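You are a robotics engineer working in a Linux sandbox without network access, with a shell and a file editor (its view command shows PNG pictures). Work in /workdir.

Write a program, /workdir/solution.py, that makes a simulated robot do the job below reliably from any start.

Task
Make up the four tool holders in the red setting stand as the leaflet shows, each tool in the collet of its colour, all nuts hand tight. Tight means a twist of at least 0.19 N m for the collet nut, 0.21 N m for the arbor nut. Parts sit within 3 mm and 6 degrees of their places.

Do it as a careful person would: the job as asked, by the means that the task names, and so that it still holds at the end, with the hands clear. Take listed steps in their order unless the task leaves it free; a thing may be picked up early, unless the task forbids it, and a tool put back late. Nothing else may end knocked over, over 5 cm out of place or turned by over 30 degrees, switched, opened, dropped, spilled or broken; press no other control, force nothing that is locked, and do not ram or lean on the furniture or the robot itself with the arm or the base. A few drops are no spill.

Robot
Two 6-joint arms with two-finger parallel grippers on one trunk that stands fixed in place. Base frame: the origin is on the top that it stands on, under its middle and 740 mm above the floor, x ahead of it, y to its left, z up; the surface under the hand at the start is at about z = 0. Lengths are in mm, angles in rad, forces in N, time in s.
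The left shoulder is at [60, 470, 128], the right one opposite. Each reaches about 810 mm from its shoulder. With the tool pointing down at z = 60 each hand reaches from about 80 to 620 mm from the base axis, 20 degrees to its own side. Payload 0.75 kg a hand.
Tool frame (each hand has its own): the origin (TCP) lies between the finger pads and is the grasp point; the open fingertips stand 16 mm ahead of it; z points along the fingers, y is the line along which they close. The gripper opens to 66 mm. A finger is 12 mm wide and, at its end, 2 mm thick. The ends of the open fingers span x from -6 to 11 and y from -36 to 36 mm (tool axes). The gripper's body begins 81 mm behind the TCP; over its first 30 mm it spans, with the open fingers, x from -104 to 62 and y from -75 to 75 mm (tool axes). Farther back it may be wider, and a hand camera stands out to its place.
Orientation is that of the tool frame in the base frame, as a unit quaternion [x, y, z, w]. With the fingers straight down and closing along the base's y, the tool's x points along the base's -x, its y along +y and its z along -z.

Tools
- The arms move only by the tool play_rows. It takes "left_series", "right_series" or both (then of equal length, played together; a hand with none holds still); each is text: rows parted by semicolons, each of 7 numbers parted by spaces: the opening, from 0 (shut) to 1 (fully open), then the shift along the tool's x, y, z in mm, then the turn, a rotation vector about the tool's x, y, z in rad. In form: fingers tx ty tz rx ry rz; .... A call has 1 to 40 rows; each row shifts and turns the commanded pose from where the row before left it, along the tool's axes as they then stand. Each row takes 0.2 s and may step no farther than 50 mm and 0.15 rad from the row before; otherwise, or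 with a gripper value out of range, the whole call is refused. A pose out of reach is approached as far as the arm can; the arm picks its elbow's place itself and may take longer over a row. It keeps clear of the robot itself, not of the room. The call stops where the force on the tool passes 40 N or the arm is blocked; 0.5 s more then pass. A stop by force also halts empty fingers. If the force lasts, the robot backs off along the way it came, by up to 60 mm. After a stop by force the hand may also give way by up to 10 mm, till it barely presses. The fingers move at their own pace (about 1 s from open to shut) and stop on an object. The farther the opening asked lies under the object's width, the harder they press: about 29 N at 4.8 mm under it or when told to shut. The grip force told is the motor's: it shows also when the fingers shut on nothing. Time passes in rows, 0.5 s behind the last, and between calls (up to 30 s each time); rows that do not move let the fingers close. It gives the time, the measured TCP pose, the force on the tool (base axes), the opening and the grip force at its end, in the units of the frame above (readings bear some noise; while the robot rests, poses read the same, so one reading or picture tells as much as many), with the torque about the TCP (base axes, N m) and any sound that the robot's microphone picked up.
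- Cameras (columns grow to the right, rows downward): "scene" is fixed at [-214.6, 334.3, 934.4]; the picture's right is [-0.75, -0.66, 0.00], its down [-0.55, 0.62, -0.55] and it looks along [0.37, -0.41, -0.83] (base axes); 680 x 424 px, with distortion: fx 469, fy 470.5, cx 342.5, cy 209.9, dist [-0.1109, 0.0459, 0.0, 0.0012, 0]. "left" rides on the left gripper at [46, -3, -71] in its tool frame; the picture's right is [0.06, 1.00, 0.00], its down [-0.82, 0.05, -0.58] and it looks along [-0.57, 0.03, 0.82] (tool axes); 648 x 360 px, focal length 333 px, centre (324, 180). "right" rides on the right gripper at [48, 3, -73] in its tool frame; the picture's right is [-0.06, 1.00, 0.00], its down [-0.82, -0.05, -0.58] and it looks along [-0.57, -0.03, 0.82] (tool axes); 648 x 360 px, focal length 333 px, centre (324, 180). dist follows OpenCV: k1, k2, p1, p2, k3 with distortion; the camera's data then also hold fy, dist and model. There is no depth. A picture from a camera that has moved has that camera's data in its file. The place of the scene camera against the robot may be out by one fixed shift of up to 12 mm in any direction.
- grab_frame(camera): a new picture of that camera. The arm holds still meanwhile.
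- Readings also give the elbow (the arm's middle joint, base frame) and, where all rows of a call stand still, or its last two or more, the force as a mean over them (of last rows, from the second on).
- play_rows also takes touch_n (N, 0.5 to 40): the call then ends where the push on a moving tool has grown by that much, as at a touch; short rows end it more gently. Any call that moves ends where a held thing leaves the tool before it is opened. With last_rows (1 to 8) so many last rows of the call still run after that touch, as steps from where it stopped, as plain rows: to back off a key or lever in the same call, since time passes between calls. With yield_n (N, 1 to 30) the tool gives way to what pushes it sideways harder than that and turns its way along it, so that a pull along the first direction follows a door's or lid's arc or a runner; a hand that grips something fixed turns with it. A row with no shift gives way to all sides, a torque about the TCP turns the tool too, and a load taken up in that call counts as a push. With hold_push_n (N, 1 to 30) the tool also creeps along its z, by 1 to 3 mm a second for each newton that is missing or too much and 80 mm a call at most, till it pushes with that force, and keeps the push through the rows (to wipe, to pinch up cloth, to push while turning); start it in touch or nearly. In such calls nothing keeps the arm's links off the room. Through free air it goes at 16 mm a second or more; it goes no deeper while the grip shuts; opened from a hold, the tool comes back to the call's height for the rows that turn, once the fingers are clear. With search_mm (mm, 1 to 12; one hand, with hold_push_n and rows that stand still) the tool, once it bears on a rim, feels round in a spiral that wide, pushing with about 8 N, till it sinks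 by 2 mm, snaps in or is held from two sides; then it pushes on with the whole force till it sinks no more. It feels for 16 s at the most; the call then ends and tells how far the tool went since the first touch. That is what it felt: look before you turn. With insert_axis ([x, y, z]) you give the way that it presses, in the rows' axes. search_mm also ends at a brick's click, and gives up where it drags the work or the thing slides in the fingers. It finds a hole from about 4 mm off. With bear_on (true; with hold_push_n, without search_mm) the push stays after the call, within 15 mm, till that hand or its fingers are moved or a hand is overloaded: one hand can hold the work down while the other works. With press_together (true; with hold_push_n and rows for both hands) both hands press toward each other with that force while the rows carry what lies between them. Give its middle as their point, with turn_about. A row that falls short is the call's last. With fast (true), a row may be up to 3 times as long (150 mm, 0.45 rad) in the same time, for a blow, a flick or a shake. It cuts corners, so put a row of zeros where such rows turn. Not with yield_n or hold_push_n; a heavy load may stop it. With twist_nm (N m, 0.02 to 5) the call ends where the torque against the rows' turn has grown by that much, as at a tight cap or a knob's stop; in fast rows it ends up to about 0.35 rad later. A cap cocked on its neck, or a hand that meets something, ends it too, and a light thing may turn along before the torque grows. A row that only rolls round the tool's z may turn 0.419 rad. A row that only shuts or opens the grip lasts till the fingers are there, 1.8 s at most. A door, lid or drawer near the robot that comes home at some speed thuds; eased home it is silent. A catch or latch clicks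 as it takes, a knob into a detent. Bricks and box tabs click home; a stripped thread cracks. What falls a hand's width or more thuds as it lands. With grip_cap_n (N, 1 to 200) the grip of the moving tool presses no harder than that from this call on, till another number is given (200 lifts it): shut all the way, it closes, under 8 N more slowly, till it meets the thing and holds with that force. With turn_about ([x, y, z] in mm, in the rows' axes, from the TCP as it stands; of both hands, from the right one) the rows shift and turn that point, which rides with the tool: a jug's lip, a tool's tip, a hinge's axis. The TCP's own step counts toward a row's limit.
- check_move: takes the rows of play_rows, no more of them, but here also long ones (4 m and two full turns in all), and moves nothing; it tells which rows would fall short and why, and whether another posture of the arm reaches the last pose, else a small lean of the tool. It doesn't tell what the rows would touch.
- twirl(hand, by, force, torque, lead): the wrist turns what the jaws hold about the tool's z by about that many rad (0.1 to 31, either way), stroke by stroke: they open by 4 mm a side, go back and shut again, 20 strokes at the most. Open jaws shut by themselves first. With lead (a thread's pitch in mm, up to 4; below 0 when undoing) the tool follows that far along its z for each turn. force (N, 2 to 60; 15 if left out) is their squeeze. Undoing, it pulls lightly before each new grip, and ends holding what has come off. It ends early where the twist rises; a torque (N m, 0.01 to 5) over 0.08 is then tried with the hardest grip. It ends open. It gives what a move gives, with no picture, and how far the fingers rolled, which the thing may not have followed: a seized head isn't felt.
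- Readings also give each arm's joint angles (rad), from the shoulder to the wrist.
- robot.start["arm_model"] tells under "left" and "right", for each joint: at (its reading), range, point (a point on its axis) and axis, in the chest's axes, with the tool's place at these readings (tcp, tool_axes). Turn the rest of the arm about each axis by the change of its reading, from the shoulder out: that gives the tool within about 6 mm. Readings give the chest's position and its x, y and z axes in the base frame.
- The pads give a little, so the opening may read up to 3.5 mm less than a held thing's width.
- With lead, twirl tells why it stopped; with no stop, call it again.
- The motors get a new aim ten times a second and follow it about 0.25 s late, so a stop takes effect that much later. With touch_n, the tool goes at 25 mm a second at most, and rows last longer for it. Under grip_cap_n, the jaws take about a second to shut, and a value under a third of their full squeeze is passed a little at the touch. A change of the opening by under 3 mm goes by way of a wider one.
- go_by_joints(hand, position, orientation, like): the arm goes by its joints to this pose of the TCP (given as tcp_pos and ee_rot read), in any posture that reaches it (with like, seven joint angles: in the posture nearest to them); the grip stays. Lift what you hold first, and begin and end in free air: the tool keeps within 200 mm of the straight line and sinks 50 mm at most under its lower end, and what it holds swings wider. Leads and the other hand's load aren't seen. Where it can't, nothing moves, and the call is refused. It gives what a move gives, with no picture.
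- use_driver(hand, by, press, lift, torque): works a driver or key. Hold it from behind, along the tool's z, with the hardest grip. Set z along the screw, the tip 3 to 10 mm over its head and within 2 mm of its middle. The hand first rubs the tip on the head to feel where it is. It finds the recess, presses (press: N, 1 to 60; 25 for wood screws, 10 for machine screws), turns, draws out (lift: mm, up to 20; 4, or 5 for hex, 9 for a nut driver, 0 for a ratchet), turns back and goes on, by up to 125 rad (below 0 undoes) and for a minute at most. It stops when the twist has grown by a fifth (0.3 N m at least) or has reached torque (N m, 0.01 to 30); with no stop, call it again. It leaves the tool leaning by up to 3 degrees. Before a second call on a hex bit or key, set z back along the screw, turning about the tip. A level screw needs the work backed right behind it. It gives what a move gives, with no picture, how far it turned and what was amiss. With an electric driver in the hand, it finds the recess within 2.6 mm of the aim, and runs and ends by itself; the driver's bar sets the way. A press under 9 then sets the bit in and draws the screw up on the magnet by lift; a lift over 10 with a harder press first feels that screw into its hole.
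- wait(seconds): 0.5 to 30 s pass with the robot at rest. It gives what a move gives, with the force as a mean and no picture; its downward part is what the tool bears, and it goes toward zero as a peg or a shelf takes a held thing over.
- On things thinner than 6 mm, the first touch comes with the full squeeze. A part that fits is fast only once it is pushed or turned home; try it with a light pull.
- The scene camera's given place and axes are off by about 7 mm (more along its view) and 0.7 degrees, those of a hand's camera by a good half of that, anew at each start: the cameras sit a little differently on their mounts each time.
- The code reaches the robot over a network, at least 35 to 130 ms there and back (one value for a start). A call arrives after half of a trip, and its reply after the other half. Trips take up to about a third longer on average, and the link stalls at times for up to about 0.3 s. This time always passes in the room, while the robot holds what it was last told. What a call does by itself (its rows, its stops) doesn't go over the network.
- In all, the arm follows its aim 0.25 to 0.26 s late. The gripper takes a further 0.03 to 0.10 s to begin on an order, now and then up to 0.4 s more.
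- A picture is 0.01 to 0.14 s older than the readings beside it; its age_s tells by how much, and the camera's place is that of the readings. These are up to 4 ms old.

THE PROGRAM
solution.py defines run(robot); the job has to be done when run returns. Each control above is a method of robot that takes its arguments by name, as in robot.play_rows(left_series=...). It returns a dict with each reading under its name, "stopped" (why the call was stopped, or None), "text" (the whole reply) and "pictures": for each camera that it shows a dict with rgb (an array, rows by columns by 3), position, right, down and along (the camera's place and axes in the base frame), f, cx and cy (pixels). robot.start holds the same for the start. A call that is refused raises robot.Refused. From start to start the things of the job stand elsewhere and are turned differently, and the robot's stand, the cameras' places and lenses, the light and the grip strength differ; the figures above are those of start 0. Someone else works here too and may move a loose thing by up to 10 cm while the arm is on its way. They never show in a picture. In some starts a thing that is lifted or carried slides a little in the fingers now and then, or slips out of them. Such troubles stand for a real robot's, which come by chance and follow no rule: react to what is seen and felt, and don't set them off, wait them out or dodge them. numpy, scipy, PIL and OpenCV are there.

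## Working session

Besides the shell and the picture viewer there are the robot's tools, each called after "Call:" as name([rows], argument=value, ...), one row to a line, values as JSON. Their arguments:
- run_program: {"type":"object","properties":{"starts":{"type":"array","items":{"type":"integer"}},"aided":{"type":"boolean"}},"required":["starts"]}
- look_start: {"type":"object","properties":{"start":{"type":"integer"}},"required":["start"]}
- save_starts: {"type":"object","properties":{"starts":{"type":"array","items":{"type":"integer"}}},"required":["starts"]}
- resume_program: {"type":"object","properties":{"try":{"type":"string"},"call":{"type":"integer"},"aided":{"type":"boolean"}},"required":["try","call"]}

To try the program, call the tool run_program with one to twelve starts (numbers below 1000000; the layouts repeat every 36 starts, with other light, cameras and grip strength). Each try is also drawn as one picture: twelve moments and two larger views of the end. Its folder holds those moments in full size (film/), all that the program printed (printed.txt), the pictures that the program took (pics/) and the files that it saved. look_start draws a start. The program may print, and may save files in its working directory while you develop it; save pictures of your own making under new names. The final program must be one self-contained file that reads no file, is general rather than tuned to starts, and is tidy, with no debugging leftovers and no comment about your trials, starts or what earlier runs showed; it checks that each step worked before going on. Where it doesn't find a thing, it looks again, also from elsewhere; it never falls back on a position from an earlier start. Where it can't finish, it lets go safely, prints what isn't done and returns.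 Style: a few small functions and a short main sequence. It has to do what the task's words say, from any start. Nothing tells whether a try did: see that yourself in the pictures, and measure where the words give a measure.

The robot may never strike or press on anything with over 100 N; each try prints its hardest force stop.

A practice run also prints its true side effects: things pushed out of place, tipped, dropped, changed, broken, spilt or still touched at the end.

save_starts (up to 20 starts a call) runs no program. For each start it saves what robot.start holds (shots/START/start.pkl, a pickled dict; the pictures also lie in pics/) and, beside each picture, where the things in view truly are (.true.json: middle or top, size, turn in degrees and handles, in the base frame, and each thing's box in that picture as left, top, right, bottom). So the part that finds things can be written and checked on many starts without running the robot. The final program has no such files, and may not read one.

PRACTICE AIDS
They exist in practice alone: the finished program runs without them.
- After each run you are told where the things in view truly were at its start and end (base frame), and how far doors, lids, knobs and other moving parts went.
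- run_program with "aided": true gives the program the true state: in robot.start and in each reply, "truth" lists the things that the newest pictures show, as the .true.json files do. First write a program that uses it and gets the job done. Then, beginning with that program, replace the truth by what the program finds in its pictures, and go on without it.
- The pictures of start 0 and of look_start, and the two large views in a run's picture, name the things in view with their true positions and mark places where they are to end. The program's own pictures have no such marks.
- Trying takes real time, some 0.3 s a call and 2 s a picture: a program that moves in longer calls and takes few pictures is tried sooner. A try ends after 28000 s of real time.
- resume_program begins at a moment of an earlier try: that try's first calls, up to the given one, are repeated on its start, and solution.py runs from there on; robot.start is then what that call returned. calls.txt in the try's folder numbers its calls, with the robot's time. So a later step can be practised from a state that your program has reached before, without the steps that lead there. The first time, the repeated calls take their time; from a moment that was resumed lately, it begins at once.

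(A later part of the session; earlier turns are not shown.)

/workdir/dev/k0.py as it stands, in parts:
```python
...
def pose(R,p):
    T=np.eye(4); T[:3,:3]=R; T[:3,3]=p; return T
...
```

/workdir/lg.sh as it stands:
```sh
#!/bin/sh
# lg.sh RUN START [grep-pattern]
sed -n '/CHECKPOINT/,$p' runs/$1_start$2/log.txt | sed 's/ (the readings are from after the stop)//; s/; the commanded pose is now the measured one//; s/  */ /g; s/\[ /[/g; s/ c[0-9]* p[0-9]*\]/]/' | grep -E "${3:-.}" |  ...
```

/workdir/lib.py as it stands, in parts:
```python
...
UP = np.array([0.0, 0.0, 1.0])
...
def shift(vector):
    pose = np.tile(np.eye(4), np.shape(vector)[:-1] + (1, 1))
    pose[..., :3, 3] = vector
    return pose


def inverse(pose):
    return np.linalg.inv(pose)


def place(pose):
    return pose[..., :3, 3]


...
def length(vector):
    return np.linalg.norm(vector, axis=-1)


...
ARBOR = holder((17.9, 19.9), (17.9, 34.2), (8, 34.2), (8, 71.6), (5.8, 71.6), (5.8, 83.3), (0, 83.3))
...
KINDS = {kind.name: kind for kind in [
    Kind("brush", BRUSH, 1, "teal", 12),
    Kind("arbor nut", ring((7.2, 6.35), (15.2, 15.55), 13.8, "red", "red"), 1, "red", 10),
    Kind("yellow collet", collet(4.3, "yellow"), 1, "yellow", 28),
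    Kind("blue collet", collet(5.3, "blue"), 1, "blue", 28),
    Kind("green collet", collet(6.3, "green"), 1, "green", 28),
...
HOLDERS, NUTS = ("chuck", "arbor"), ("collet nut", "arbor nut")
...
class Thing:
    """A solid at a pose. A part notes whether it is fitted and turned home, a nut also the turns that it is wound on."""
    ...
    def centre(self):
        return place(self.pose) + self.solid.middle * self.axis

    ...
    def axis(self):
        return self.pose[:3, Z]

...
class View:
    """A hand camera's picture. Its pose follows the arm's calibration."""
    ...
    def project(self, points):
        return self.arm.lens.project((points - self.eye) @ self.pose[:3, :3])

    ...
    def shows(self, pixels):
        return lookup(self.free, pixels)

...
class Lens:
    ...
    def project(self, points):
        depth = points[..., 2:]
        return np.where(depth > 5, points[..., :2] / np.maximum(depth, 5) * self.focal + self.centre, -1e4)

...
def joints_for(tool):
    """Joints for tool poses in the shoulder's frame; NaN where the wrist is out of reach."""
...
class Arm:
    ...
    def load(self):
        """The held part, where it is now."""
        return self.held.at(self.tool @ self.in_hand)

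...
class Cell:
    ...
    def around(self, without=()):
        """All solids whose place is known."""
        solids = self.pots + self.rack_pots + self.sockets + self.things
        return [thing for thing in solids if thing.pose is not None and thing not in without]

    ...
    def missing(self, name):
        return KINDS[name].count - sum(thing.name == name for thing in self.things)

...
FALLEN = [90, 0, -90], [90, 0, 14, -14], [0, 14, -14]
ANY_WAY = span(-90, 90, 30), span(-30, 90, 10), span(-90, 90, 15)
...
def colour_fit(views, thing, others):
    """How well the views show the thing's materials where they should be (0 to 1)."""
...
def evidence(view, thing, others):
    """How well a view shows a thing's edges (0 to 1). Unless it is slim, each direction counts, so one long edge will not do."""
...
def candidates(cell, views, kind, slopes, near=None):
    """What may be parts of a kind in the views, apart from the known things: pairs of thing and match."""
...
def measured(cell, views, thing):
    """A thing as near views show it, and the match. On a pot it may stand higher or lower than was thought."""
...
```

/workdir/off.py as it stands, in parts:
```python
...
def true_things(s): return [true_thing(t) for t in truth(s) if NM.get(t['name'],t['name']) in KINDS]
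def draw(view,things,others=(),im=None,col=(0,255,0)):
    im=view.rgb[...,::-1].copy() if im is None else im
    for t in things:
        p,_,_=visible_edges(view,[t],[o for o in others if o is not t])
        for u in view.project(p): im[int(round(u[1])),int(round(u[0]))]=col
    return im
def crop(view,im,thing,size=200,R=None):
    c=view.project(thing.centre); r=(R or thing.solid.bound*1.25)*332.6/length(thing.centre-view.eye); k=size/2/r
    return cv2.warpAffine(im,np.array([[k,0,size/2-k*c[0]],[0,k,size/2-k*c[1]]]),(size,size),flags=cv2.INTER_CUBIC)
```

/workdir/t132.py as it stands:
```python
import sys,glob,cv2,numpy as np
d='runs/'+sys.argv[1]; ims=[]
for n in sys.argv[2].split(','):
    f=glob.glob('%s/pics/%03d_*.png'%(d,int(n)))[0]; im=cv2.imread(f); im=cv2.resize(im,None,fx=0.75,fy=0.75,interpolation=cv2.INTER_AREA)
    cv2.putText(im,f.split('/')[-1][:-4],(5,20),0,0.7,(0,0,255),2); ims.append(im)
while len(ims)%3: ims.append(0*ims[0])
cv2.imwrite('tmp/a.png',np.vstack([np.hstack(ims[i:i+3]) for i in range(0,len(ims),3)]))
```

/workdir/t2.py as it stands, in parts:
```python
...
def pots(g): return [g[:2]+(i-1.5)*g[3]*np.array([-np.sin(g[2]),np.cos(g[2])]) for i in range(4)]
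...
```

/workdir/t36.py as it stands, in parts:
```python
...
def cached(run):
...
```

```bash
cd /workdir && ./lg.sh 040 132 "look (arbor|chuck)|load|TROUBLE|DONE|target|found (arbor|chuck)" 130 | tail -42; cat src/c_vision.py; sed -n 1,150p src/h_parts.py
```

```text
[175.3] look arbor pic [34] match 0.31 [-1.04 2.34 -0.21] at [443.71 143.64 22.44] [-0.22 0.98 -0.01]
[175.3] look arbor pic [34] match 0.36 [-1.05 2.34 -0.14] at [439.48 163.19 22.25] [0.21 -0.98 0.01]
[178.2] look chuck pic [35] match 0.47 [-1.06 0.91 0.6 ] at [280.66 136.78 22.45] [-0.97 -0.23 -0.01]
[178.2] look chuck pic [35] match 0.27 [-1.57 0.7 0.59] at [260.67 132.07 22.36] [0.98 0.22 -0.01]
[178.2] look arbor pic [35] match 0.29 [-2.08 0.5 0.55] at [279.59 136.56 22.24] [-0.97 -0.25 0.03]
[178.2] look arbor pic [35] match 0.27 [-1.5 0.52 0.4 ] at [260.7 132.01 22.25] [0.98 0.21 0. ]
[188.4] look arbor pic [36] match 0.45 [-0.19 -0.25 -0.09] at [159.66 189.65 22.75] [-0.86 0.51 -0.03]
[194.4] look arbor pic [36, 37] match 0.37 [0.33 0.32 0.05] at [159.98 189.96 22.82] [-0.86 0.51 -0.03]
[203.5] load arbor pic 38 share 0.79 gap 44.9 [0.49 1.61 0.43 0.75 0.63 -0.46]
[214.6] load arbor pic 39 share 0.81 gap 44.9 [0.15 0.06 0.12 0.02 0.04 0.19]
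[214.6] target share 0.00 [0. 0. 0.]
[219.3] load arbor pic 40 share 0.78 gap 44.9 [0.04 -0.06 0.03 -0.07 -0.01 0.04]
[235.4] look arbor pic [41] match 0.48 [-0.95 -0.37 1.32] at [298.03 -28.07 92.32] [0. -0. 1.]
[243.2] look arbor pic [42] match 0.47 [0.16 0.35 -3.6 ] at [298.19 -27.76 88.72] [0. 0. 1.]
[243.2] look arbor pic [41, 42] match 0.47 [-0.12 0.08 -0.09] at [297.9 -27.99 92.23] [0. -0. 1.]
[253.4] load arbor pic 43 share 0.52 gap 35.2 [0.1 0.17 0. -0.61 0.24 1.15]
[256.2] load arbor pic 44 share 0.48 gap 35.2 [0.1 -0.84 0.01 -0.37 -0.01 0.79]
[256.2] target share 0.44 [0.06 0.08 0.11]
[259.8] load arbor pic 45 share 0.51 gap 35.2 [0. 0.19 -0. 0.34 0. -0.25]
[271.8] look arbor pic [46] match 0.52 [0.09 -0.98 1.61] at [298.66 -198.71 92.61] [0.02 0. 1. ]
[271.8] look arbor pic [46] match 0.52 [0.09 -0.98 1.61] at [298.66 -198.71 92.61] [0.02 0. 1. ]
[288.2] look arbor pic [47] match 0.44 [-0.04 0.76 1.28] at [298.69 -197.95 85.28] [0.01 0. 1. ]
[288.2] DONE arbor 3
[301.3] look chuck pic [48] match 0.46 [0.42 0.17 0.2 ] at [313.78 379.35 22.99] [-0.79 0.62 -0.04]
[305.5] look chuck pic [48, 49] match 0.44 [-0.1 -0.01 -0.02] at [313.68 379.34 22.97] [-0.79 0.62 -0.04]
[314.4] load chuck pic 50 share 0.62 gap 44.9 [0.29 1.51 0.52 0.67 0.44 -0.12]
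[324.8] load chuck pic 51 share 0.62 gap 44.9 [0.04 0.34 0.06 0.42 -0. -0.24]
[324.8] target share 0.35 [0.33 -0.1 -0.04]
[328.6] load chuck pic 52 share 0.63 gap 44.9 [0.01 0.18 0.02 0.2 0.01 -0.15]
[346.4] look chuck pic [53] match 0.49 [-0.3 0.09 1.83] at [298.58 -112.55 92.83] [0. 0.01 1. ]
[346.4] look chuck pic [53] match 0.49 [-0.3 0.09 1.83] at [298.58 -112.55 92.83] [0. 0.01 1. ]
[364.4] look chuck pic [54] match 0.46 [0.06 -0.46 -0.02] at [298.76 -113.12 83.98] [0.02 -0.01 1. ]
[364.4] DONE chuck 2
[376.4] look chuck pic [55] match 0.46 [0.79 -1.39 0.61] at [444.52 142.38 22.8 ] [-0.22 0.97 -0.03]
[380.1] look chuck pic [56] match 0.41 [0.46 2.02 -0.76] at [445.21 144.45 22.25] [-0.19 0.98 0. ]
[380.1] look chuck pic [55, 56] match 0.43 [1.36 0.68 -0.32] at [445.79 143.03 22.56] [-0.24 0.97 -0.02]
[389.3] load chuck pic 57 share 0.54 gap 44.9 [0.29 1.94 0.8 0.19 0.67 1.18]
[397.1] load chuck pic 58 share 0.61 gap 44.9 [0.16 -1.27 0.45 1.5 -0.14 -1.04]
[397.1] target share 0.37 [-0.07 -0.1 0.05]
[405.4] load chuck pic 59 share 0.60 gap 44.9 [0.03 0.36 0.08 0.23 -0.04 -0.14]
[427.0] look chuck pic [60] match 0.48 [0.19 0.32 0.65] at [299.21 -27.3 91.65] [0. 0.01 1. ]
[427.0] look chuck pic [60] match 0.48 [0.19 0.32 0.65] at [299.21 -27.3 91.65] [0. 0.01 1. ]
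# ---------------------------------------------------------------- pictures

WIDTH, HEIGHT = 648, 360
# Outline of a finger as its camera sees it: tool x, y beyond half the opening, z.
FINGER_OUTLINE = np.array([[18.5, 27.8, -40], [8.2, 0.3, 16], [-1.5, -0.3, 16], [-21.2, 4.4, -50]])


# Plans of the table have rows along x and columns along y.
PLAN_CORNER, PLAN_SHAPE, PLAN_CELL = np.array([-120.0, -860.0]), (440, 820), 2.0


def plan_cells(points):
    index = np.clip(np.round((points[..., :2] - PLAN_CORNER) / PLAN_CELL), 0, np.array(PLAN_SHAPE) - 1).astype(int)
    return index[..., 0], index[..., 1]


def plan_points(marked, height):
    """The marked cells of a plan as points on a level."""
    cells = np.argwhere(marked)
    return np.c_[cells * PLAN_CELL + PLAN_CORNER, np.full(len(cells), height)]


def likeness(hsv, material):
    """How well colours fit materials (by number), from 0 to 1."""
    hue, tolerance, pale, rich, dim, bright = np.moveaxis(LOOKS[material], -1, 0)
    h, s, v = np.moveaxis(hsv, -1, 0)
    margin = np.minimum((tolerance - np.abs((h - hue + 180) % 360 - 180)) / 8, np.minimum(s - pale, rich - s) / 0.2)
    return np.clip(0.5 + np.minimum(margin, np.minimum(v - dim, bright - v) / 0.2), 0, 1)


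def sample(image, pixels):
    """Values of a picture between its pixels; these come as a table of rows and columns."""
    return cv2.remap(image, pixels.astype(np.float32), None, cv2.INTER_LINEAR, borderMode=cv2.BORDER_REPLICATE)


class View:
    """A hand camera's picture. Its pose follows the arm's calibration."""

    def __init__(self, arm, rgb, reading, gap):
        self.arm, self.rgb, self.reading, self.gap = arm, rgb, reading, gap
        self.update()

    def update(self):
        self.tool = self.arm.tool_at(self.reading + self.arm.offsets)
        self.pose = self.tool @ self.arm.mount
        self.eye = place(self.pose)
        self.free = self.arm.lens.between_fingers(self.arm.mount, self.gap)

    def project(self, points):
        return self.arm.lens.project((points - self.eye) @ self.pose[:3, :3])

    def rays(self, pixels):
        return self.arm.lens.rays(pixels) @ self.pose[:3, :3].T

    def on_level(self, pixels, height):
        rays = self.rays(pixels)
        return self.eye + rays * ((height - self.eye[Z]) / np.minimum(rays[..., 2:], -0.01))

    def shows(self, pixels):
        return lookup(self.free, pixels)

    def hsv(self, colours):
        return cv2.cvtColor((colours / self.arm.lens.grey).astype(np.float32), cv2.COLOR_RGB2HSV)

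    def mask(self, material):
        return likeness(self.hsv(self.rgb), NAMES.index(material))

    @cached_property
    def grain(self):
        """For each pixel the direction across the edges near it, as a doubled angle."""
        image = np.sqrt(cv2.GaussianBlur(self.rgb, (0, 0), 0.7) / self.arm.lens.grey).astype(np.float32)
        dx, dy = cv2.Sobel(image, -1, 1, 0, scale=1 / 8), cv2.Sobel(image, -1, 0, 1, scale=1 / 8)
        energy = (dx * dx + dy * dy).sum(2, keepdims=True) + 0.03 ** 2
        return self.softened(np.dstack([(dx * dx - dy * dy).sum(2), 2 * (dx * dy).sum(2)]) / energy)

    def softened(self, image):
        return np.atleast_3d(cv2.GaussianBlur(image.astype(np.float32), (0, 0), 1.2)) * self.free[..., None]

    def plan(self, image, height):
        """A picture of this view, laid onto a level; zero where it is not seen or too far off."""
        lens = self.arm.lens
        level = np.array([[0, PLAN_CELL, PLAN_CORNER[X]], [PLAN_CELL, 0, PLAN_CORNER[Y]], [0, 0, height], [0, 0, 1]])
        onto = np.array([[lens.focal, 0, lens.centre[0]], [0, lens.focal, lens.centre[1]], [0, 0, 1]]) @ inverse(self.pose)[:3] @ level
        plan = cv2.warpPerspective(image.astype(np.float32), onto, PLAN_SHAPE[::-1], flags=cv2.INTER_LINEAR | cv2.WARP_INVERSE_MAP)
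        rows, columns = np.ogrid[:PLAN_SHAPE[0], :PLAN_SHAPE[1]]
        below = (self.eye[:2] - PLAN_CORNER) / PLAN_CELL
        near = (rows - below[X]) ** 2 + (columns - below[Y]) ** 2 < (1.6 * (self.eye[Z] - height) / PLAN_CELL) ** 2
        return plan * (near & (onto[2, 0] * columns + onto[2, 1] * rows + onto[2, 2] > 0))


def lookup(mask, pixels):
    """A picture mask at pixels; those outside take the values of its border."""
    column, row = np.moveaxis(np.clip(np.round(pixels), 0, [WIDTH - 1, HEIGHT - 1]).astype(int), -1, 0)
    return mask[row, column]


class Lens:
    def __init__(self, picture):
        self.focal = picture["f"]
        self.centre = np.array([picture["cx"], picture["cy"]]) - 0.5
        self.grey = np.full(3, 170.0)

    def project(self, points):
        depth = points[..., 2:]
        return np.where(depth > 5, points[..., :2] / np.maximum(depth, 5) * self.focal + self.centre, -1e4)

    def rays(self, pixels):
        flat = (pixels - self.centre) / self.focal
        return unit(np.concatenate([flat, np.ones_like(flat[..., :1])], -1))

    def finger_corners(self, mount, gap, side):
        return self.project(carried(inverse(mount), (FINGER_OUTLINE + [0, gap / 2, 0]) * [1, side, 1]))

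    def between_fingers(self, mount, gap):
        """The part of the picture that the fingers leave free."""
        free = np.zeros((HEIGHT, WIDTH), np.uint8)
        free[3:-3, 3:-3] = 1
        for side in (-1, 1):
            outer, upper, lower, inner = self.finger_corners(mount, gap, side)
            wedge = np.array([upper + 900 * unit(outer - upper), upper, lower, lower + 900 * unit(inner - lower)], np.int32)
            cv2.fillPoly(free, [wedge], 0)
            cv2.polylines(free, [wedge], True, 0, 9)
        return free.astype(bool)

    def balance(self, views):
        """Takes the table's grey as the measure of colour and brightness."""
        colours = np.vstack([view.rgb[::4, ::4][view.free[::4, ::4]] for view in views]).astype(float)
        plain = colours[(np.ptp(colours, axis=1) < 0.25 * colours.max(1)) & (colours.max(1) > 70)]
        self.grey = np.median(plain, axis=0)


def visible_edges(view, things, others):
    """Edge points of the things in a view, a step across each (a pixel, or more from close by) and the materials on either side."""
    points, tangents, stretches, owners = [], [], [], []
    for number, thing in enumerate(things):
        eye = carried(inverse(thing.pose), view.eye[None])[0]
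        p, t, s = thing.solid.edges(eye, 4 * max(110, length(thing.centre - view.eye)) / view.arm.lens.focal)
        points.append(carried(thing.pose, p))
        tangents.append(t @ thing.pose[:3, :3].T)
        stretches.append(s)
        owners.append(np.full(len(p), number))
    points, tangents, stretches, owners = map(np.concatenate, (points, tangents, stretches, owners))
    pixels = view.project(points)
    across = unit(view.project(points + 0.1 * tangents) - pixels)[:, ::-1] * [1, -1]
    across *= np.maximum(1, 110 / length(points - view.eye))[:, None]
    shown = view.shows(pixels)
    points, stretches, owners, pixels, across = (a[shown] for a in (points, stretches, owners, pixels, across))
    beside = pixels + np.array([-2.2, -0.3, 0.3, 2.2])[:, None, None] * across
    _, which, stretch, material = (a.reshape(4, -1) for a in first_hits(things + others, view.eye, view.rays(beside).reshape(-1, 3)))
    face = which * 100 + stretch
    borders = ((which[1:3] == owners) & (stretch[1:3, :, None] == stretches).any(2)).any(0) & (face[1] != face[2])
    outline = (which[1] != which[2]) | (material[1] != material[2])
    wide = (face[0] == face[1]) & (face[2] == face[3])
    keep = borders & (wide | outline & (material[0] == material[1]) & (material[2] == material[3]))
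    return points[keep], across[keep], material[[0, 3]].T[keep]


def find_edges(view, pixels, across, materials, window):
    """Seeks the picture's edge across each expected one: how far off it lies (pixels) and how sure it is (0 to 1)."""
    steps = np.arange(-window - 2.5, window + 2.6, 0.5)
    line = pixels[:, None] + steps[:, None] * across[:, None]
    along = across[:, None, ::-1] * [1, -1]
    colours = sum(sample(view.rgb, line + k * along).astype(np.float32) for k in (-1, 0, 1)) / 3
    slope = length(colours[:, 2:] - colours[:, :-2]) / view.arm.lens.grey.mean()
    before, peak, after = slope[:, 2:-4], slope[:, 3:-3], slope[:, 4:-2]
    hsv = view.hsv(colours)
    first, second = likeness(hsv, materials[:, :1]), likeness(hsv, materials[:, 1:])
    distinct = (materials > NAMES.index("steel")) & (materials[:, :1] != materials[:, 1:])
    sure = peak ** 2 / (peak ** 2 + 0.08 ** 2) * (peak >= before) * (peak >= after) * view.shows(line[:, 4:-4])
    sure *= first[:, :-8] * second[:, 8:] * (1 - 0.7 * distinct[:, :1] * first[:, 8:]) * (1 - 0.7 * distinct[:, 1:] * second[:, :-8])
    best = np.arange(len(pixels)), (sure * peak ** 0.3 * np.exp(-0.5 * (steps[4:-4] / window) ** 2)).argmax(1)
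    fine = 0.25 * (after - before)[best] / np.maximum(2 * peak - before - after, 1e-6)[best]
    return steps[4:-4][best[1]] + np.clip(fine, -0.25, 0.25), sure[best]


def edge_equations(view, pose, points, across):
    """Pixel positions of points fixed to a pose, and how these move across their edges with the pose's twist."""
    seen = carried(inverse(view.pose) @ pose, points)
    pixels = view.arm.lens.project(seen)
    pull = np.c_[across, -(across * seen[:, :2]).sum(1) / seen[:, 2]] * view.arm.lens.focal / seen[:, 2:]
    pull = pull @ view.pose[:3, :3].T @ pose[:3, :3]
    return pixels, np.c_[np.cross(points, pull), pull]


def fit_edges(views, things, others, pose, doubt, windows):
    """Moves things, as one body with the given pose, onto their edges in the views.

    The doubt is the covariance of the pose's twist. Returns the new pose, the information that the pictures give
    on it and the share of the expected edges that was found.
    """
    guess, prior = pose, np.linalg.inv(doubt)
    information, share = np.zeros((6, 6)), 0.0
    for window in windows:
        moved = [thing.at(pose @ inverse(guess) @ thing.pose) for thing in things]
        found = []
        for view in views:
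            points, across, materials = visible_edges(view, moved, others)
            if len(points):
                pixels = view.project(points)
                off, sure = find_edges(view, pixels, across, materials, window)
                found.append((view, carried(inverse(pose), points), across / length(across)[:, None] ** 2, pixels + off[:, None] * across, sure))
        if sum(len(entry[1]) for entry in found) < 10:
            return guess, np.zeros((6, 6)), 0.0
        for step in range(4):
            misses, slopes = [], []
            for view, points, across, goal, _ in found:
                pixels, slope = edge_equations(view, pose, points, across)
                misses.append(((goal - pixels) * across).sum(1))
                slopes.append(slope)
            miss, slope, sure = np.concatenate(misses), np.vstack(slopes), np.concatenate([entry[4] for entry in found])
            scale = max(0.5, window / (1 + 1.5 * step))
            weight = sure / (1 + (miss / scale) ** 2) ** 2 / (1 + scale) ** 2
            information = slope.T @ (slope * weight[:, None])
            pull = slope.T @ (weight * miss) - prior @ to_twist(inverse(guess) @ pose)
            pose = pose @ from_twist(np.linalg.solve(information + prior, pull))
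        share = np.mean(sure * (np.abs(miss) < 1.2))
    return pose, information, share


def doubt_of(turn, move):
    """Covariance of a twist from the standard errors of its turn and its shift."""
    return np.diag(np.r_[np.broadcast_to(turn, 3), np.broadcast_to(move, 3)].astype(float) ** 2)


# ---------------------------------------------------------------- finding the parts

# Slopes at which short parts, cutters and holders are sought: as laid out, as fallen, and in any way.
LAID_OUT = [90], [90], [0]
FALLEN = [90, 0, -90], [90, 0, 14, -14], [0, 14, -14]
ANY_WAY = span(-90, 90, 30), span(-30, 90, 10), span(-90, 90, 15)
# Pixels within which edges are sought, step by step.
FAR_WINDOWS, NEAR_WINDOWS, FINE_WINDOWS = (5, 3.5, 2.5, 2), (10, 7, 5, 3, 2), (4, 3, 2, 2)
# Matches below which a part counts as absent, above which it counts as found, and above which there is no doubt.
ABSENT, FOUND, CERTAIN = 0.07, 0.2, 0.35


def rough_match(view, image, kind, points, axes):
    """How well a view's image of grain and mark fits parts with their marks at the points and with these axes."""
    toward = unit(view.eye - points)
    aspect = np.round(np.arccos(np.clip((toward * axes).sum(1), -1, 1)) / np.pi * (len(kind.signs) - 1)).astype(int)
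    side = unit(np.cross(axes, toward))
    frames = (np.stack([np.cross(side, axes), side, axes], 1) @ view.pose[:3, :3]).astype(np.float32)
    origins = ((points - view.eye) @ view.pose[:3, :3])[:, None].astype(np.float32)
    seen = np.concatenate([kind.edge_points[aspect], kind.face_points[aspect]], 1) @ frames + origins
    flat = seen[..., :2] / np.maximum(seen[..., 2:], 5)
    values = sample(image, flat * view.arm.lens.focal + view.arm.lens.centre.astype(np.float32))
    tangents = kind.tangents[aspect] @ frames
    count = tangents.shape[1]
    u, v = np.moveaxis(tangents[..., :2] - flat[:, :count] * tangents[..., 2:], -1, 0)
    edges = (((v * v - u * u) * values[:, :count, 0] - 2 * u * v * values[:, :count, 1]) / (u * u + v * v + 0.01)).mean(1)
    return edges + 0.4 * (values[:, count:, 2] * kind.signs[aspect]).sum(1)


def attitudes(kind, slopes):
    """Ways in which a part may rest: the axes for each slope (degrees), with the height of the mark over the support."""
    slopes = slopes[2 if kind.name in HOLDERS else 1 if kind.name in CUTTERS else 0]
    for slope in np.radians([slope for slope in slopes if slope >= 0 or kind.name not in EITHER_WAY_UP]):
        headings = circle(int(44.5 * np.cos(slope)) + 1)
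        axes = np.c_[np.cos(slope) * np.cos(headings), np.cos(slope) * np.sin(headings), np.sin(slope) + 0 * headings]
        sunk = SOCKET_DEPTH * (kind.name in CUTTERS and slope > 1.5)
        yield axes, np.max((kind.solid.start - [0, kind.mark_height]) @ [np.cos(slope), -np.sin(slope)]) - sunk


def view_worth(view, heights, points):
    """How good a view is for each point: near, from above and unhidden."""
    offset = view.eye - points
    worth = np.minimum(offset[:, Z] / length(offset), 0.85) ** 2 / np.maximum(length(offset), 150) * (offset[:, Z] > 0.4 * length(offset))
    worth *= view.shows(view.project(points[:, None] + 14 * grid([-1, 1], [-1, 1], [0]))).all(1)
    worth[worth > 0] *= ~heights.hides(view.eye, points[worth > 0] + 12 * UP)
    return worth


def likely_points(cell, views, marks, height, spreading, supports, near):
    """Points at a height over each of the supports near which the views show a mark; if a point is given, only those around it."""
    points, heights = [], cell.heights()
    for support in supports:
        mark, weight = consensus(views, marks, height + support)
        likely = cv2.dilate(mark * (weight > 0.01), np.ones((2 * int(spreading / PLAN_CELL) + 1,) * 2)) > 0.3
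        likely[1::2], likely[:, 1::2] = False, False
        level = plan_points(likely, height + support)
        supported = (cell.on_board(level) == (support == BOARD_TOP)) & (heights.top(level) > support - 5)
        points.append(level[supported if near is None else length((level - near)[:, :2]) < 50])
    return np.vstack(points)


def scored(views, images, kind, heights, points, axes):
    """For each point of a kind's mark a row: how well the best of the axes fits, the point and that axis."""
    points = points[(heights.top(points) < points[:, Z]) & (np.abs(points[:, :2] - TABLE_MIDDLE) < TABLE_REACH).all(1)]
    worth = np.array([view_worth(view, heights, points) for view in views])
    worth *= worth >= np.sort(worth, axis=0)[-min(4, len(views))]
    scores = np.zeros((len(points), len(axes)))
    for view, image, own in zip(views, images, worth / (worth.sum(0) + 1e-3)):
        shown = np.flatnonzero(own)
        for part in np.array_split(shown, len(shown) * len(axes) // 4000 + 1) if len(shown) else []:
            score = rough_match(view, image, kind, np.repeat(points[part], len(axes), 0), np.tile(axes, (len(part), 1)))
            scores[part] += own[part, None] * score.reshape(len(part), -1)
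    return np.c_[scores.max(1), points, axes[scores.argmax(1)]]


def guesses(cell, views, kind, heights, slopes, near):
    """Yields poses that may be those of a kind's parts, the likeliest first."""
    images, options = [np.dstack([view.grain, view.softened(view.mask(kind.mark))]) for view in views], []
    supports = (0, BOARD_TOP, PLATE_TOP, POT.top)[:2 if slopes is LAID_OUT else 3 if near is None else 4]
    for axes, height in attitudes(kind, slopes):
        spreading = 0.7 * kind.solid.radius * (abs(axes[0, Z]) > 0.6)
        points = likely_points(cell, views, [image[..., 2] for image in images], height, spreading, supports, near)
        options.append(scored(views, images, kind, heights, points, axes))
    for berth in cell.berths(kind.name):
        points = berth + grid(span(-6, 6, 2), span(-6, 6, 2), [kind.mark_height])
        options.append(scored(views, images, kind, heights, points, UP[None]))
    options = np.vstack(options)
    while np.any(options[:, 0] > 0.1):
        _, point, axis = np.split(options[options[:, 0].argmax()], [1, 4])
        yield pointing(point, axis) @ shift(-kind.mark_height * UP)
        options = options[(length(options[:, 1:4] - point) > 15) | (options[:, 4:] @ axis < 0.9)]


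def colour_fit(views, thing, others):
    """How well the views show the thing's materials where they should be (0 to 1)."""
    fits, materials = [np.zeros(0)], [np.zeros(0)]
    for view in views:
        pixels = view.project(thing.skin()[::len(thing.solid.skin) // 700 + 1])
        pixels = pixels[view.shows(pixels)]
        _, which, _, material = first_hits([thing] + others, view.eye, view.rays(pixels))
        telling = (which == 0) & (material > NAMES.index("steel"))
        if telling.any():
            fits.append(likeness(view.hsv(sample(view.rgb, pixels[telling][None]))[0], material[telling]))
            materials.append(material[telling])
    fits, materials = np.concatenate(fits), np.concatenate(materials)
    share = 85 if thing.name in CUTTERS else 45
    shown = [fits[materials == material] for material in np.unique(materials)]
    return min([np.percentile(own, share) for own in shown if len(own) >= 8], default=0.5)


def alignment(view, pixels, across):
    """How well the view's grain runs along edges that are expected at some pixels (up to 1)."""
    (u, v), grain = unit(across).T, sample(view.grain, pixels)
    return (u * u - v * v) * grain[..., 0] + 2 * u * v * grain[..., 1]


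def nudged(views, thing, others):
    """A lying thing, shifted and turned a little so that its outline, not the gleams on it, will be fitted."""
    steps = grid(span(-9, 9, 1.5), span(-9, 9, 1.5), [0], span(-0.125, 0.125, 0.025))
    motions = shift(thing.centre + steps[:, :3]) @ spin(Z, steps[:, 3]) @ shift(-thing.centre)
    votes = [np.zeros((len(motions), 1))]
    for view in views:
        points, across, _ = (found[::2] for found in visible_edges(view, [thing], others))
        votes += [alignment(view, view.project(carried(motions, points)), across)] if len(points) else []
    return thing.at(motions[np.argmax(np.hstack(votes).mean(1) - 0.003 * length(steps * [1, 1, 1, 50]))] @ thing.pose)


def moved_onto(views, thing, others, doubt, windows):
    middle = shift(thing.solid.middle * UP)
    return thing.at(fit_edges(views, [thing], others, thing.pose @ middle, doubt, windows)[0] @ inverse(middle))


def evidence(view, thing, others):
    """How well a view shows a thing's edges (0 to 1). Unless it is slim, each direction counts, so one long edge will not do."""
    points, across, materials = visible_edges(view, [thing], others)
    if len(points) < 10:
        return 0.01
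    pixels, along = view.project(points), view.project(thing.centre + thing.axis) - view.project(thing.centre)
    off, sure = find_edges(view, pixels, across, materials, 2)
    votes = (sure * (np.abs(off) < 1.2) + alignment(view, pixels[None], across)[0]) / 2
    if thing.name in CUTTERS:
        return max(0.01, votes.mean() * min(0.7, 2 * length(np.cross(thing.axis, unit(view.eye - thing.centre)))))
    direction = np.round((np.arctan2(*across.T) - np.arctan2(*along)) / (np.pi / 4)).astype(int) % 4
    counts = np.bincount(direction, minlength=4)
    return gmean(np.maximum(np.bincount(direction, votes, 4) / (counts + 2), 0) + 0.01, weights=np.clip(counts, [15, 0, 15, 0], 15))


def fitted(views, thing, others, doubt, windows):
    """The thing moved onto its edges, and how well it then matches the views (0 to 1). These may disagree a little."""
    if abs(thing.axis[Z]) < 0.95:
```

```bash
cd /workdir && cat > t133.py <<'EOF'
from t36 import *
import json
def foreign(cell,run,lo,hi):
    arms={a.side:a for a in cell.arms}; out=[]
    for f in sorted(glob.glob('runs/%s/pics/*_[lr]*.png'%run),key=lambda f:int(f.split('/')[-1].split('_')[0])):
        n=int(f.split('/')[-1].split('_')[0])
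        if not lo<=n<=hi: continue
        a=arms[f.split('_')[-1][:-4]]; j=json.load(open(f[:-4]+'.json'))
        cam=shift(j['position']); cam[:3,:3]=Rotation.from_matrix(np.transpose([j['right'],j['down'],j['along']])).as_matrix()
        q=joints_for(inverse(shift(a.built_shoulder))@cam@inverse(a.built_mount))
        v=View(a,cv2.imread(f)[...,::-1].copy(),q,66); v.n=n; out.append(v)
    return out
if __name__=='__main__':
    cell,sv,views=cached('040_start132'); print([a.lens.grey for a in cell.arms])
    cell.things=[]
    t=Thing('arbor',ARBOR,cell.pots[3].pose@shift(84*UP))
    V=foreign(cell,'039_start132',281,460)+views[46:48]; ims=[]
    for v in V:
        if v.shows(v.project(t.mark)):
            cell.things=[t]; s,m=measured(cell,[v],t); o=cell.around([t])
            print(v.n,v.arm.side,'d %.0f'%length(v.eye-t.mark),'match %.2f'%m,'ev %.2f'%evidence(v,s,o),'col %.2f'%colour_fit([v],s,o),place(s.pose)-place(t.pose))
            ims.append(crop(v,draw(v,[s],o),t,240,70))
    ims+=[0*ims[0]]*(-len(ims)%6)
    cv2.imwrite('tmp/a.png',np.vstack([np.hstack(ims[i:i+6]) for i in range(0,len(ims),6)][:4]))
EOF
python t133.py
```

```text
[array([181., 181., 175.]), array([174., 179., 173.])]
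281 right d 202 match 0.48 ev 0.48 col 1.00 [-2.55 -1.19  8.52]
299 right d 207 match 0.46 ev 0.46 col 1.00 [ 0.44 -0.25  9.15]
303 right d 214 match 0.48 ev 0.48 col 1.00 [ 0.46 -0.48  9.18]
307 right d 198 match 0.45 ev 0.45 col 0.72 [0.83 0.35 5.78]
331 right d 251 match 0.50 ev 0.50 col 1.00 [-0.99  0.51  7.62]
335 right d 292 match 0.43 ev 0.43 col 1.00 [-2.53 -0.68  9.  ]
339 right d 211 match 0.49 ev 0.49 col 1.00 [-1.93 -1.58  9.03]
344 right d 213 match 0.44 ev 0.44 col 0.94 [-2.3  -0.56 10.14]
348 right d 286 match 0.43 ev 0.43 col 0.98 [-1.95 -0.85 10.52]
369 right d 278 match 0.49 ev 0.49 col 1.00 [-2.42  0.81  2.98]
373 right d 296 match 0.08 ev 0.25 col 0.22 [ 0.08 -0.06  8.12]
378 right d 343 match 0.43 ev 0.43 col 1.00 [-0.39 -1.41  3.28]
394 right d 296 match 0.42 ev 0.42 col 1.00 [-1.56 -0.47 11.17]
407 right d 246 match 0.50 ev 0.50 col 1.00 [-0.76  0.5   0.54]
434 right d 205 match 0.48 ev 0.48 col 1.00 [-1.1   0.18  5.57]
46 right d 202 match 0.52 ev 0.52 col 1.00 [-0.16 -1.03  6.69]
47 right d 208 match 0.45 ev 0.45 col 1.00 [-0.68  0.68  0.17]
```

```bash
cd /workdir && sed -n 166,480p runs/039_start132/calls.txt | grep -v check_move | awk '{printf "%s:%s%s ", $1, substr($4,1,1), ($4=="grab_frame"?"@"$2:"")}' | fold -w 220; echo; python t132.py 039_start132 188,192,206,212,219,243,248,352,356,361,365,369,373,378,382,386,390,394; ./lg.sh 040 132 "found|holder|SEARCH|CHECKP|^.{22}\[" 120 | head -40
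```

```text
166:g@219.5 169:p 170:g@225.7 171:p 173:p 175:p 177:p 179:p 180:p 182:p 183:g@234.8 186:p 187:p 188:g@246.4 190:p 192:p 194:p 195:g@249.8 197:p 199:p 201:p 203:p 205:p 206:p 207:p 209:p 211:p 214:p 217:p 218:g@268.2 221:
p 222:g@272.2 223:p 225:p 227:p 228:p 230:p 231:g@280.7 234:p 235:g@283.7 237:p 239:p 241:p 242:g@287.4 244:p 245:p 246:p 248:p 250:p 253:p 254:g@298.4 255:p 257:p 259:p 260:p 261:p 262:p 263:p 265:p 266:g 269:p 270:g@32
0.5 273:p 274:g@322.8 277:p 278:g@326.4 279:p 281:p 283:p 285:p 287:p 289:p 290:p 292:p 293:p 294:p 295:p 297:p 300:p 301:g@344.7 304:p 305:g@349.9 308:p 309:g@353.2 312:p 313:g@356.0 316:p 317:g@363.3 320:p 321:g@370.8 
324:p 325:g@373.4 328:p 329:g@381.5 332:p 333:g@384.5 336:p 337:g@395.4 340:p 341:g@398.9 344:p 345:g@403.0 348:p 349:g@405.9 352:p 353:g@408.1 356:p 357:g@411.8 360:p 361:g@415.1 364:p 365:g@421.1 368:p 369:g@424.5 372:
p 373:g@427.5 376:p 379:p 380:g@439.3 383:p 384:g@443.9 387:p 390:p 391:g@459.0 394:p 395:g@464.0 398:p 399:g@469.0 402:p 403:g@475.6 406:p 407:g@481.6 410:p 411:g@490.0 414:p 415:g@493.5 418:p 421:p 422:g@501.7 425:p 42
8:p 429:g@516.1 432:p 433:g@520.1 436:p 437:g@523.3 440:p 441:g@526.4 444:p 445:g@532.1 448:p 449:g@537.2 452:p 453:g@539.7 456:p 457:g@543.4 460:p 461:g@546.5 464:p 465:g@550.5 468:p 469:p 470:g@562.7 473:p 476:p 477:g@
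573.3 480:p 
[137.8] CHECKPOINT survey call 137
[178.2] holder arbor lead 0.13 [154.12 193.26 22.67]
[178.2] holder chuck lead -0.15 [319.06 374.7 23.07]
[178.2] holder chuck lead -0.15 [445.35 136.71 22.4 ]
[178.2] holder chuck lead -0.19 [287.71 138.47 22.53]
```

View /workdir/tmp/a.png

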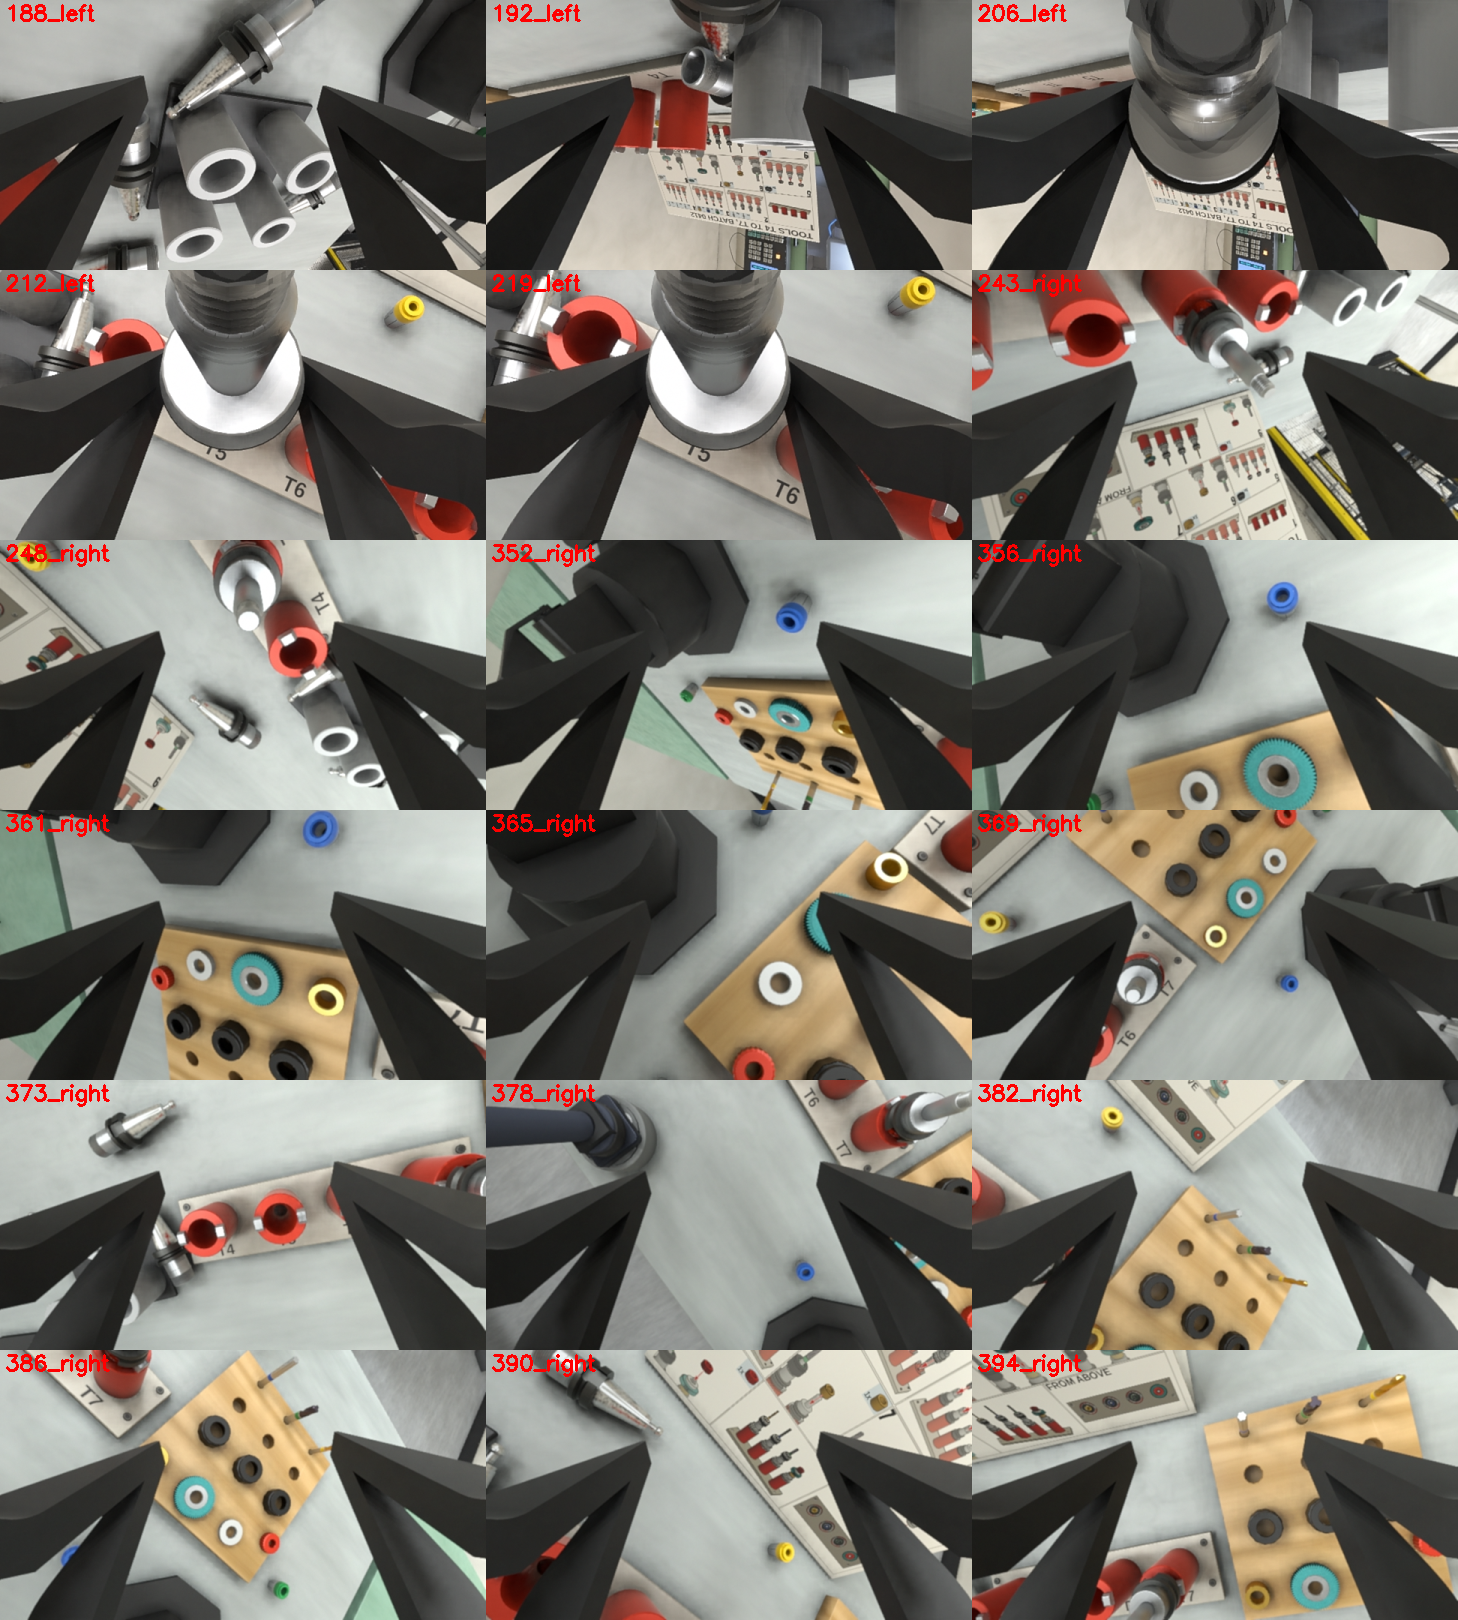

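```bash
cd /workdir && cat > t134.py <<'EOF'
from t133 import *
cell,sv,views=cached('040_start132'); T=true_things(132%36)
V={v.n:v for v in foreign(cell,'039_start132',281,2100)}
t=Thing('arbor',ARBOR,cell.pots[3].pose@shift(91*UP))
cell.things=[x for x in T if x.name!='arbor']; print([n for n in KINDS if cell.missing(n)], t.centre)
for name in HOLDERS:
    print(name,[(round(m,2),x.centre.round(),x.axis.round(2)) for x,m in candidates(cell,[V[339],V[344]],KINDS[name],ANY_WAY,t.mark)[:4]])
for n in (331,335,348,369,378):
    print(n,[(round(m,2),x.centre.round()) for x,m in candidates(cell,[V[n]],KINDS['arbor'],FALLEN)[:4]])
EOF
python t134.py; awk '$4=="grab_frame"{g++; p=0; next} $4=="play_rows"{p++; if(p==5) print "many moves after grab", g, $1, $2}' runs/039_start132/calls.txt | tail -8
```

```text
['blue collet', 'arbor'] [ 298.7  -197.7    97.65]
chuck [(np.float64(0.02), array([ 315., -216.,   80.]), array([-0.37,  0.34,  0.87])), (np.float64(0.0), array([ 269., -200.,   81.]), array([0.51, 0.03, 0.86])), (np.float64(0.0), array([ 314., -193.,  146.]), array([-0.11, -0.24, -0.96])), (np.float64(0.0), array([ 319., -232.,   65.]), array([-0.05, -0.23, -0.97]))]
arbor [(np.float64(0.18), array([ 297., -202.,   91.]), array([-0.14,  0.37,  0.92])), (np.float64(0.16), array([ 298., -205.,   91.]), array([-0.19,  0.47,  0.86])), (np.float64(0.05), array([ 259., -180.,  153.]), array([0.36, 0.36, 0.86])), (np.float64(0.01), array([ 257., -172.,  161.]), array([-0.21,  0.14, -0.97]))]
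331 [(np.float64(0.0), array([ 264., -249.,   24.])), (np.float64(0.0), array([ 308., -249.,   24.])), (np.float64(0.0), array([ 295., -242.,   23.])), (np.float64(0.0), array([ 310., -241.,   25.]))]
335 [(np.float64(0.44), array([ 296., -200.,   98.])), (np.float64(0.06), array([ 292., -238.,   37.])), (np.float64(0.05), array([ 271., -243.,   36.])), (np.float64(0.05), array([ 260., -242.,   23.]))]
348 [(np.float64(0.44), array([ 295., -198.,   98.])), (np.float64(0.09), array([  89., -370.,   24.])), (np.float64(0.07), array([  97., -376.,   25.])), (np.float64(0.06), array([ 143., -389.,   24.]))]
369 [(np.float64(0.57), array([ 295., -196.,   98.])), (np.float64(0.07), array([ 159., -479.,   24.])), (np.float64(0.02), array([ 515., -231.,   35.])), (np.float64(0.01), array([ 518., -214.,   37.]))]
378 [(np.float64(0.43), array([ 296., -199.,   98.])), (np.float64(0.05), array([ 124., -386.,   24.])), (np.float64(0.05), array([  98., -378.,   24.])), (np.float64(0.05), array([  15., -375.,   24.]))]
many moves after grab 113 582 717.2
many moves after grab 116 606 732.8
many moves after grab 117 618 744.0
many moves after grab 120 644 774.0
many moves after grab 123 662 785.0
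many moves after grab 124 674 796.3
many moves after grab 127 700 819.8
many moves after grab 189 971 1130.9
```

```bash
cd /workdir && cp tmp/clean_039.py solution.py && md5sum solution.py && diff -rq src tmp/src_038; wc -l src/*.py; cat t134.py
```

```text
1e24e6caecebba8ea4f83b7599098ce6  solution.py
   108 src/a_geometry.py
   243 src/b_solids.py
   224 src/c_vision.py
   237 src/d_arm.py
   227 src/e_room.py
   300 src/f_cell.py
   100 src/g_find.py
   294 src/h_parts.py
   280 src/i_plan.py
   619 src/j_work.py
  2632 total
from t133 import *
cell,sv,views=cached('040_start132'); T=true_things(132%36)
V={v.n:v for v in foreign(cell,'039_start132',281,2100)}
t=Thing('arbor',ARBOR,cell.pots[3].pose@shift(91*UP))
cell.things=[x for x in T if x.name!='arbor']; print([n for n in KINDS if cell.missing(n)], t.centre)
for name in HOLDERS:
    print(name,[(round(m,2),x.centre.round(),x.axis.round(2)) for x,m in candidates(cell,[V[339],V[344]],KINDS[name],ANY_WAY,t.mark)[:4]])
for n in (331,335,348,369,378):
    print(n,[(round(m,2),x.centre.round()) for x,m in candidates(cell,[V[n]],KINDS['arbor'],FALLEN)[:4]])
```

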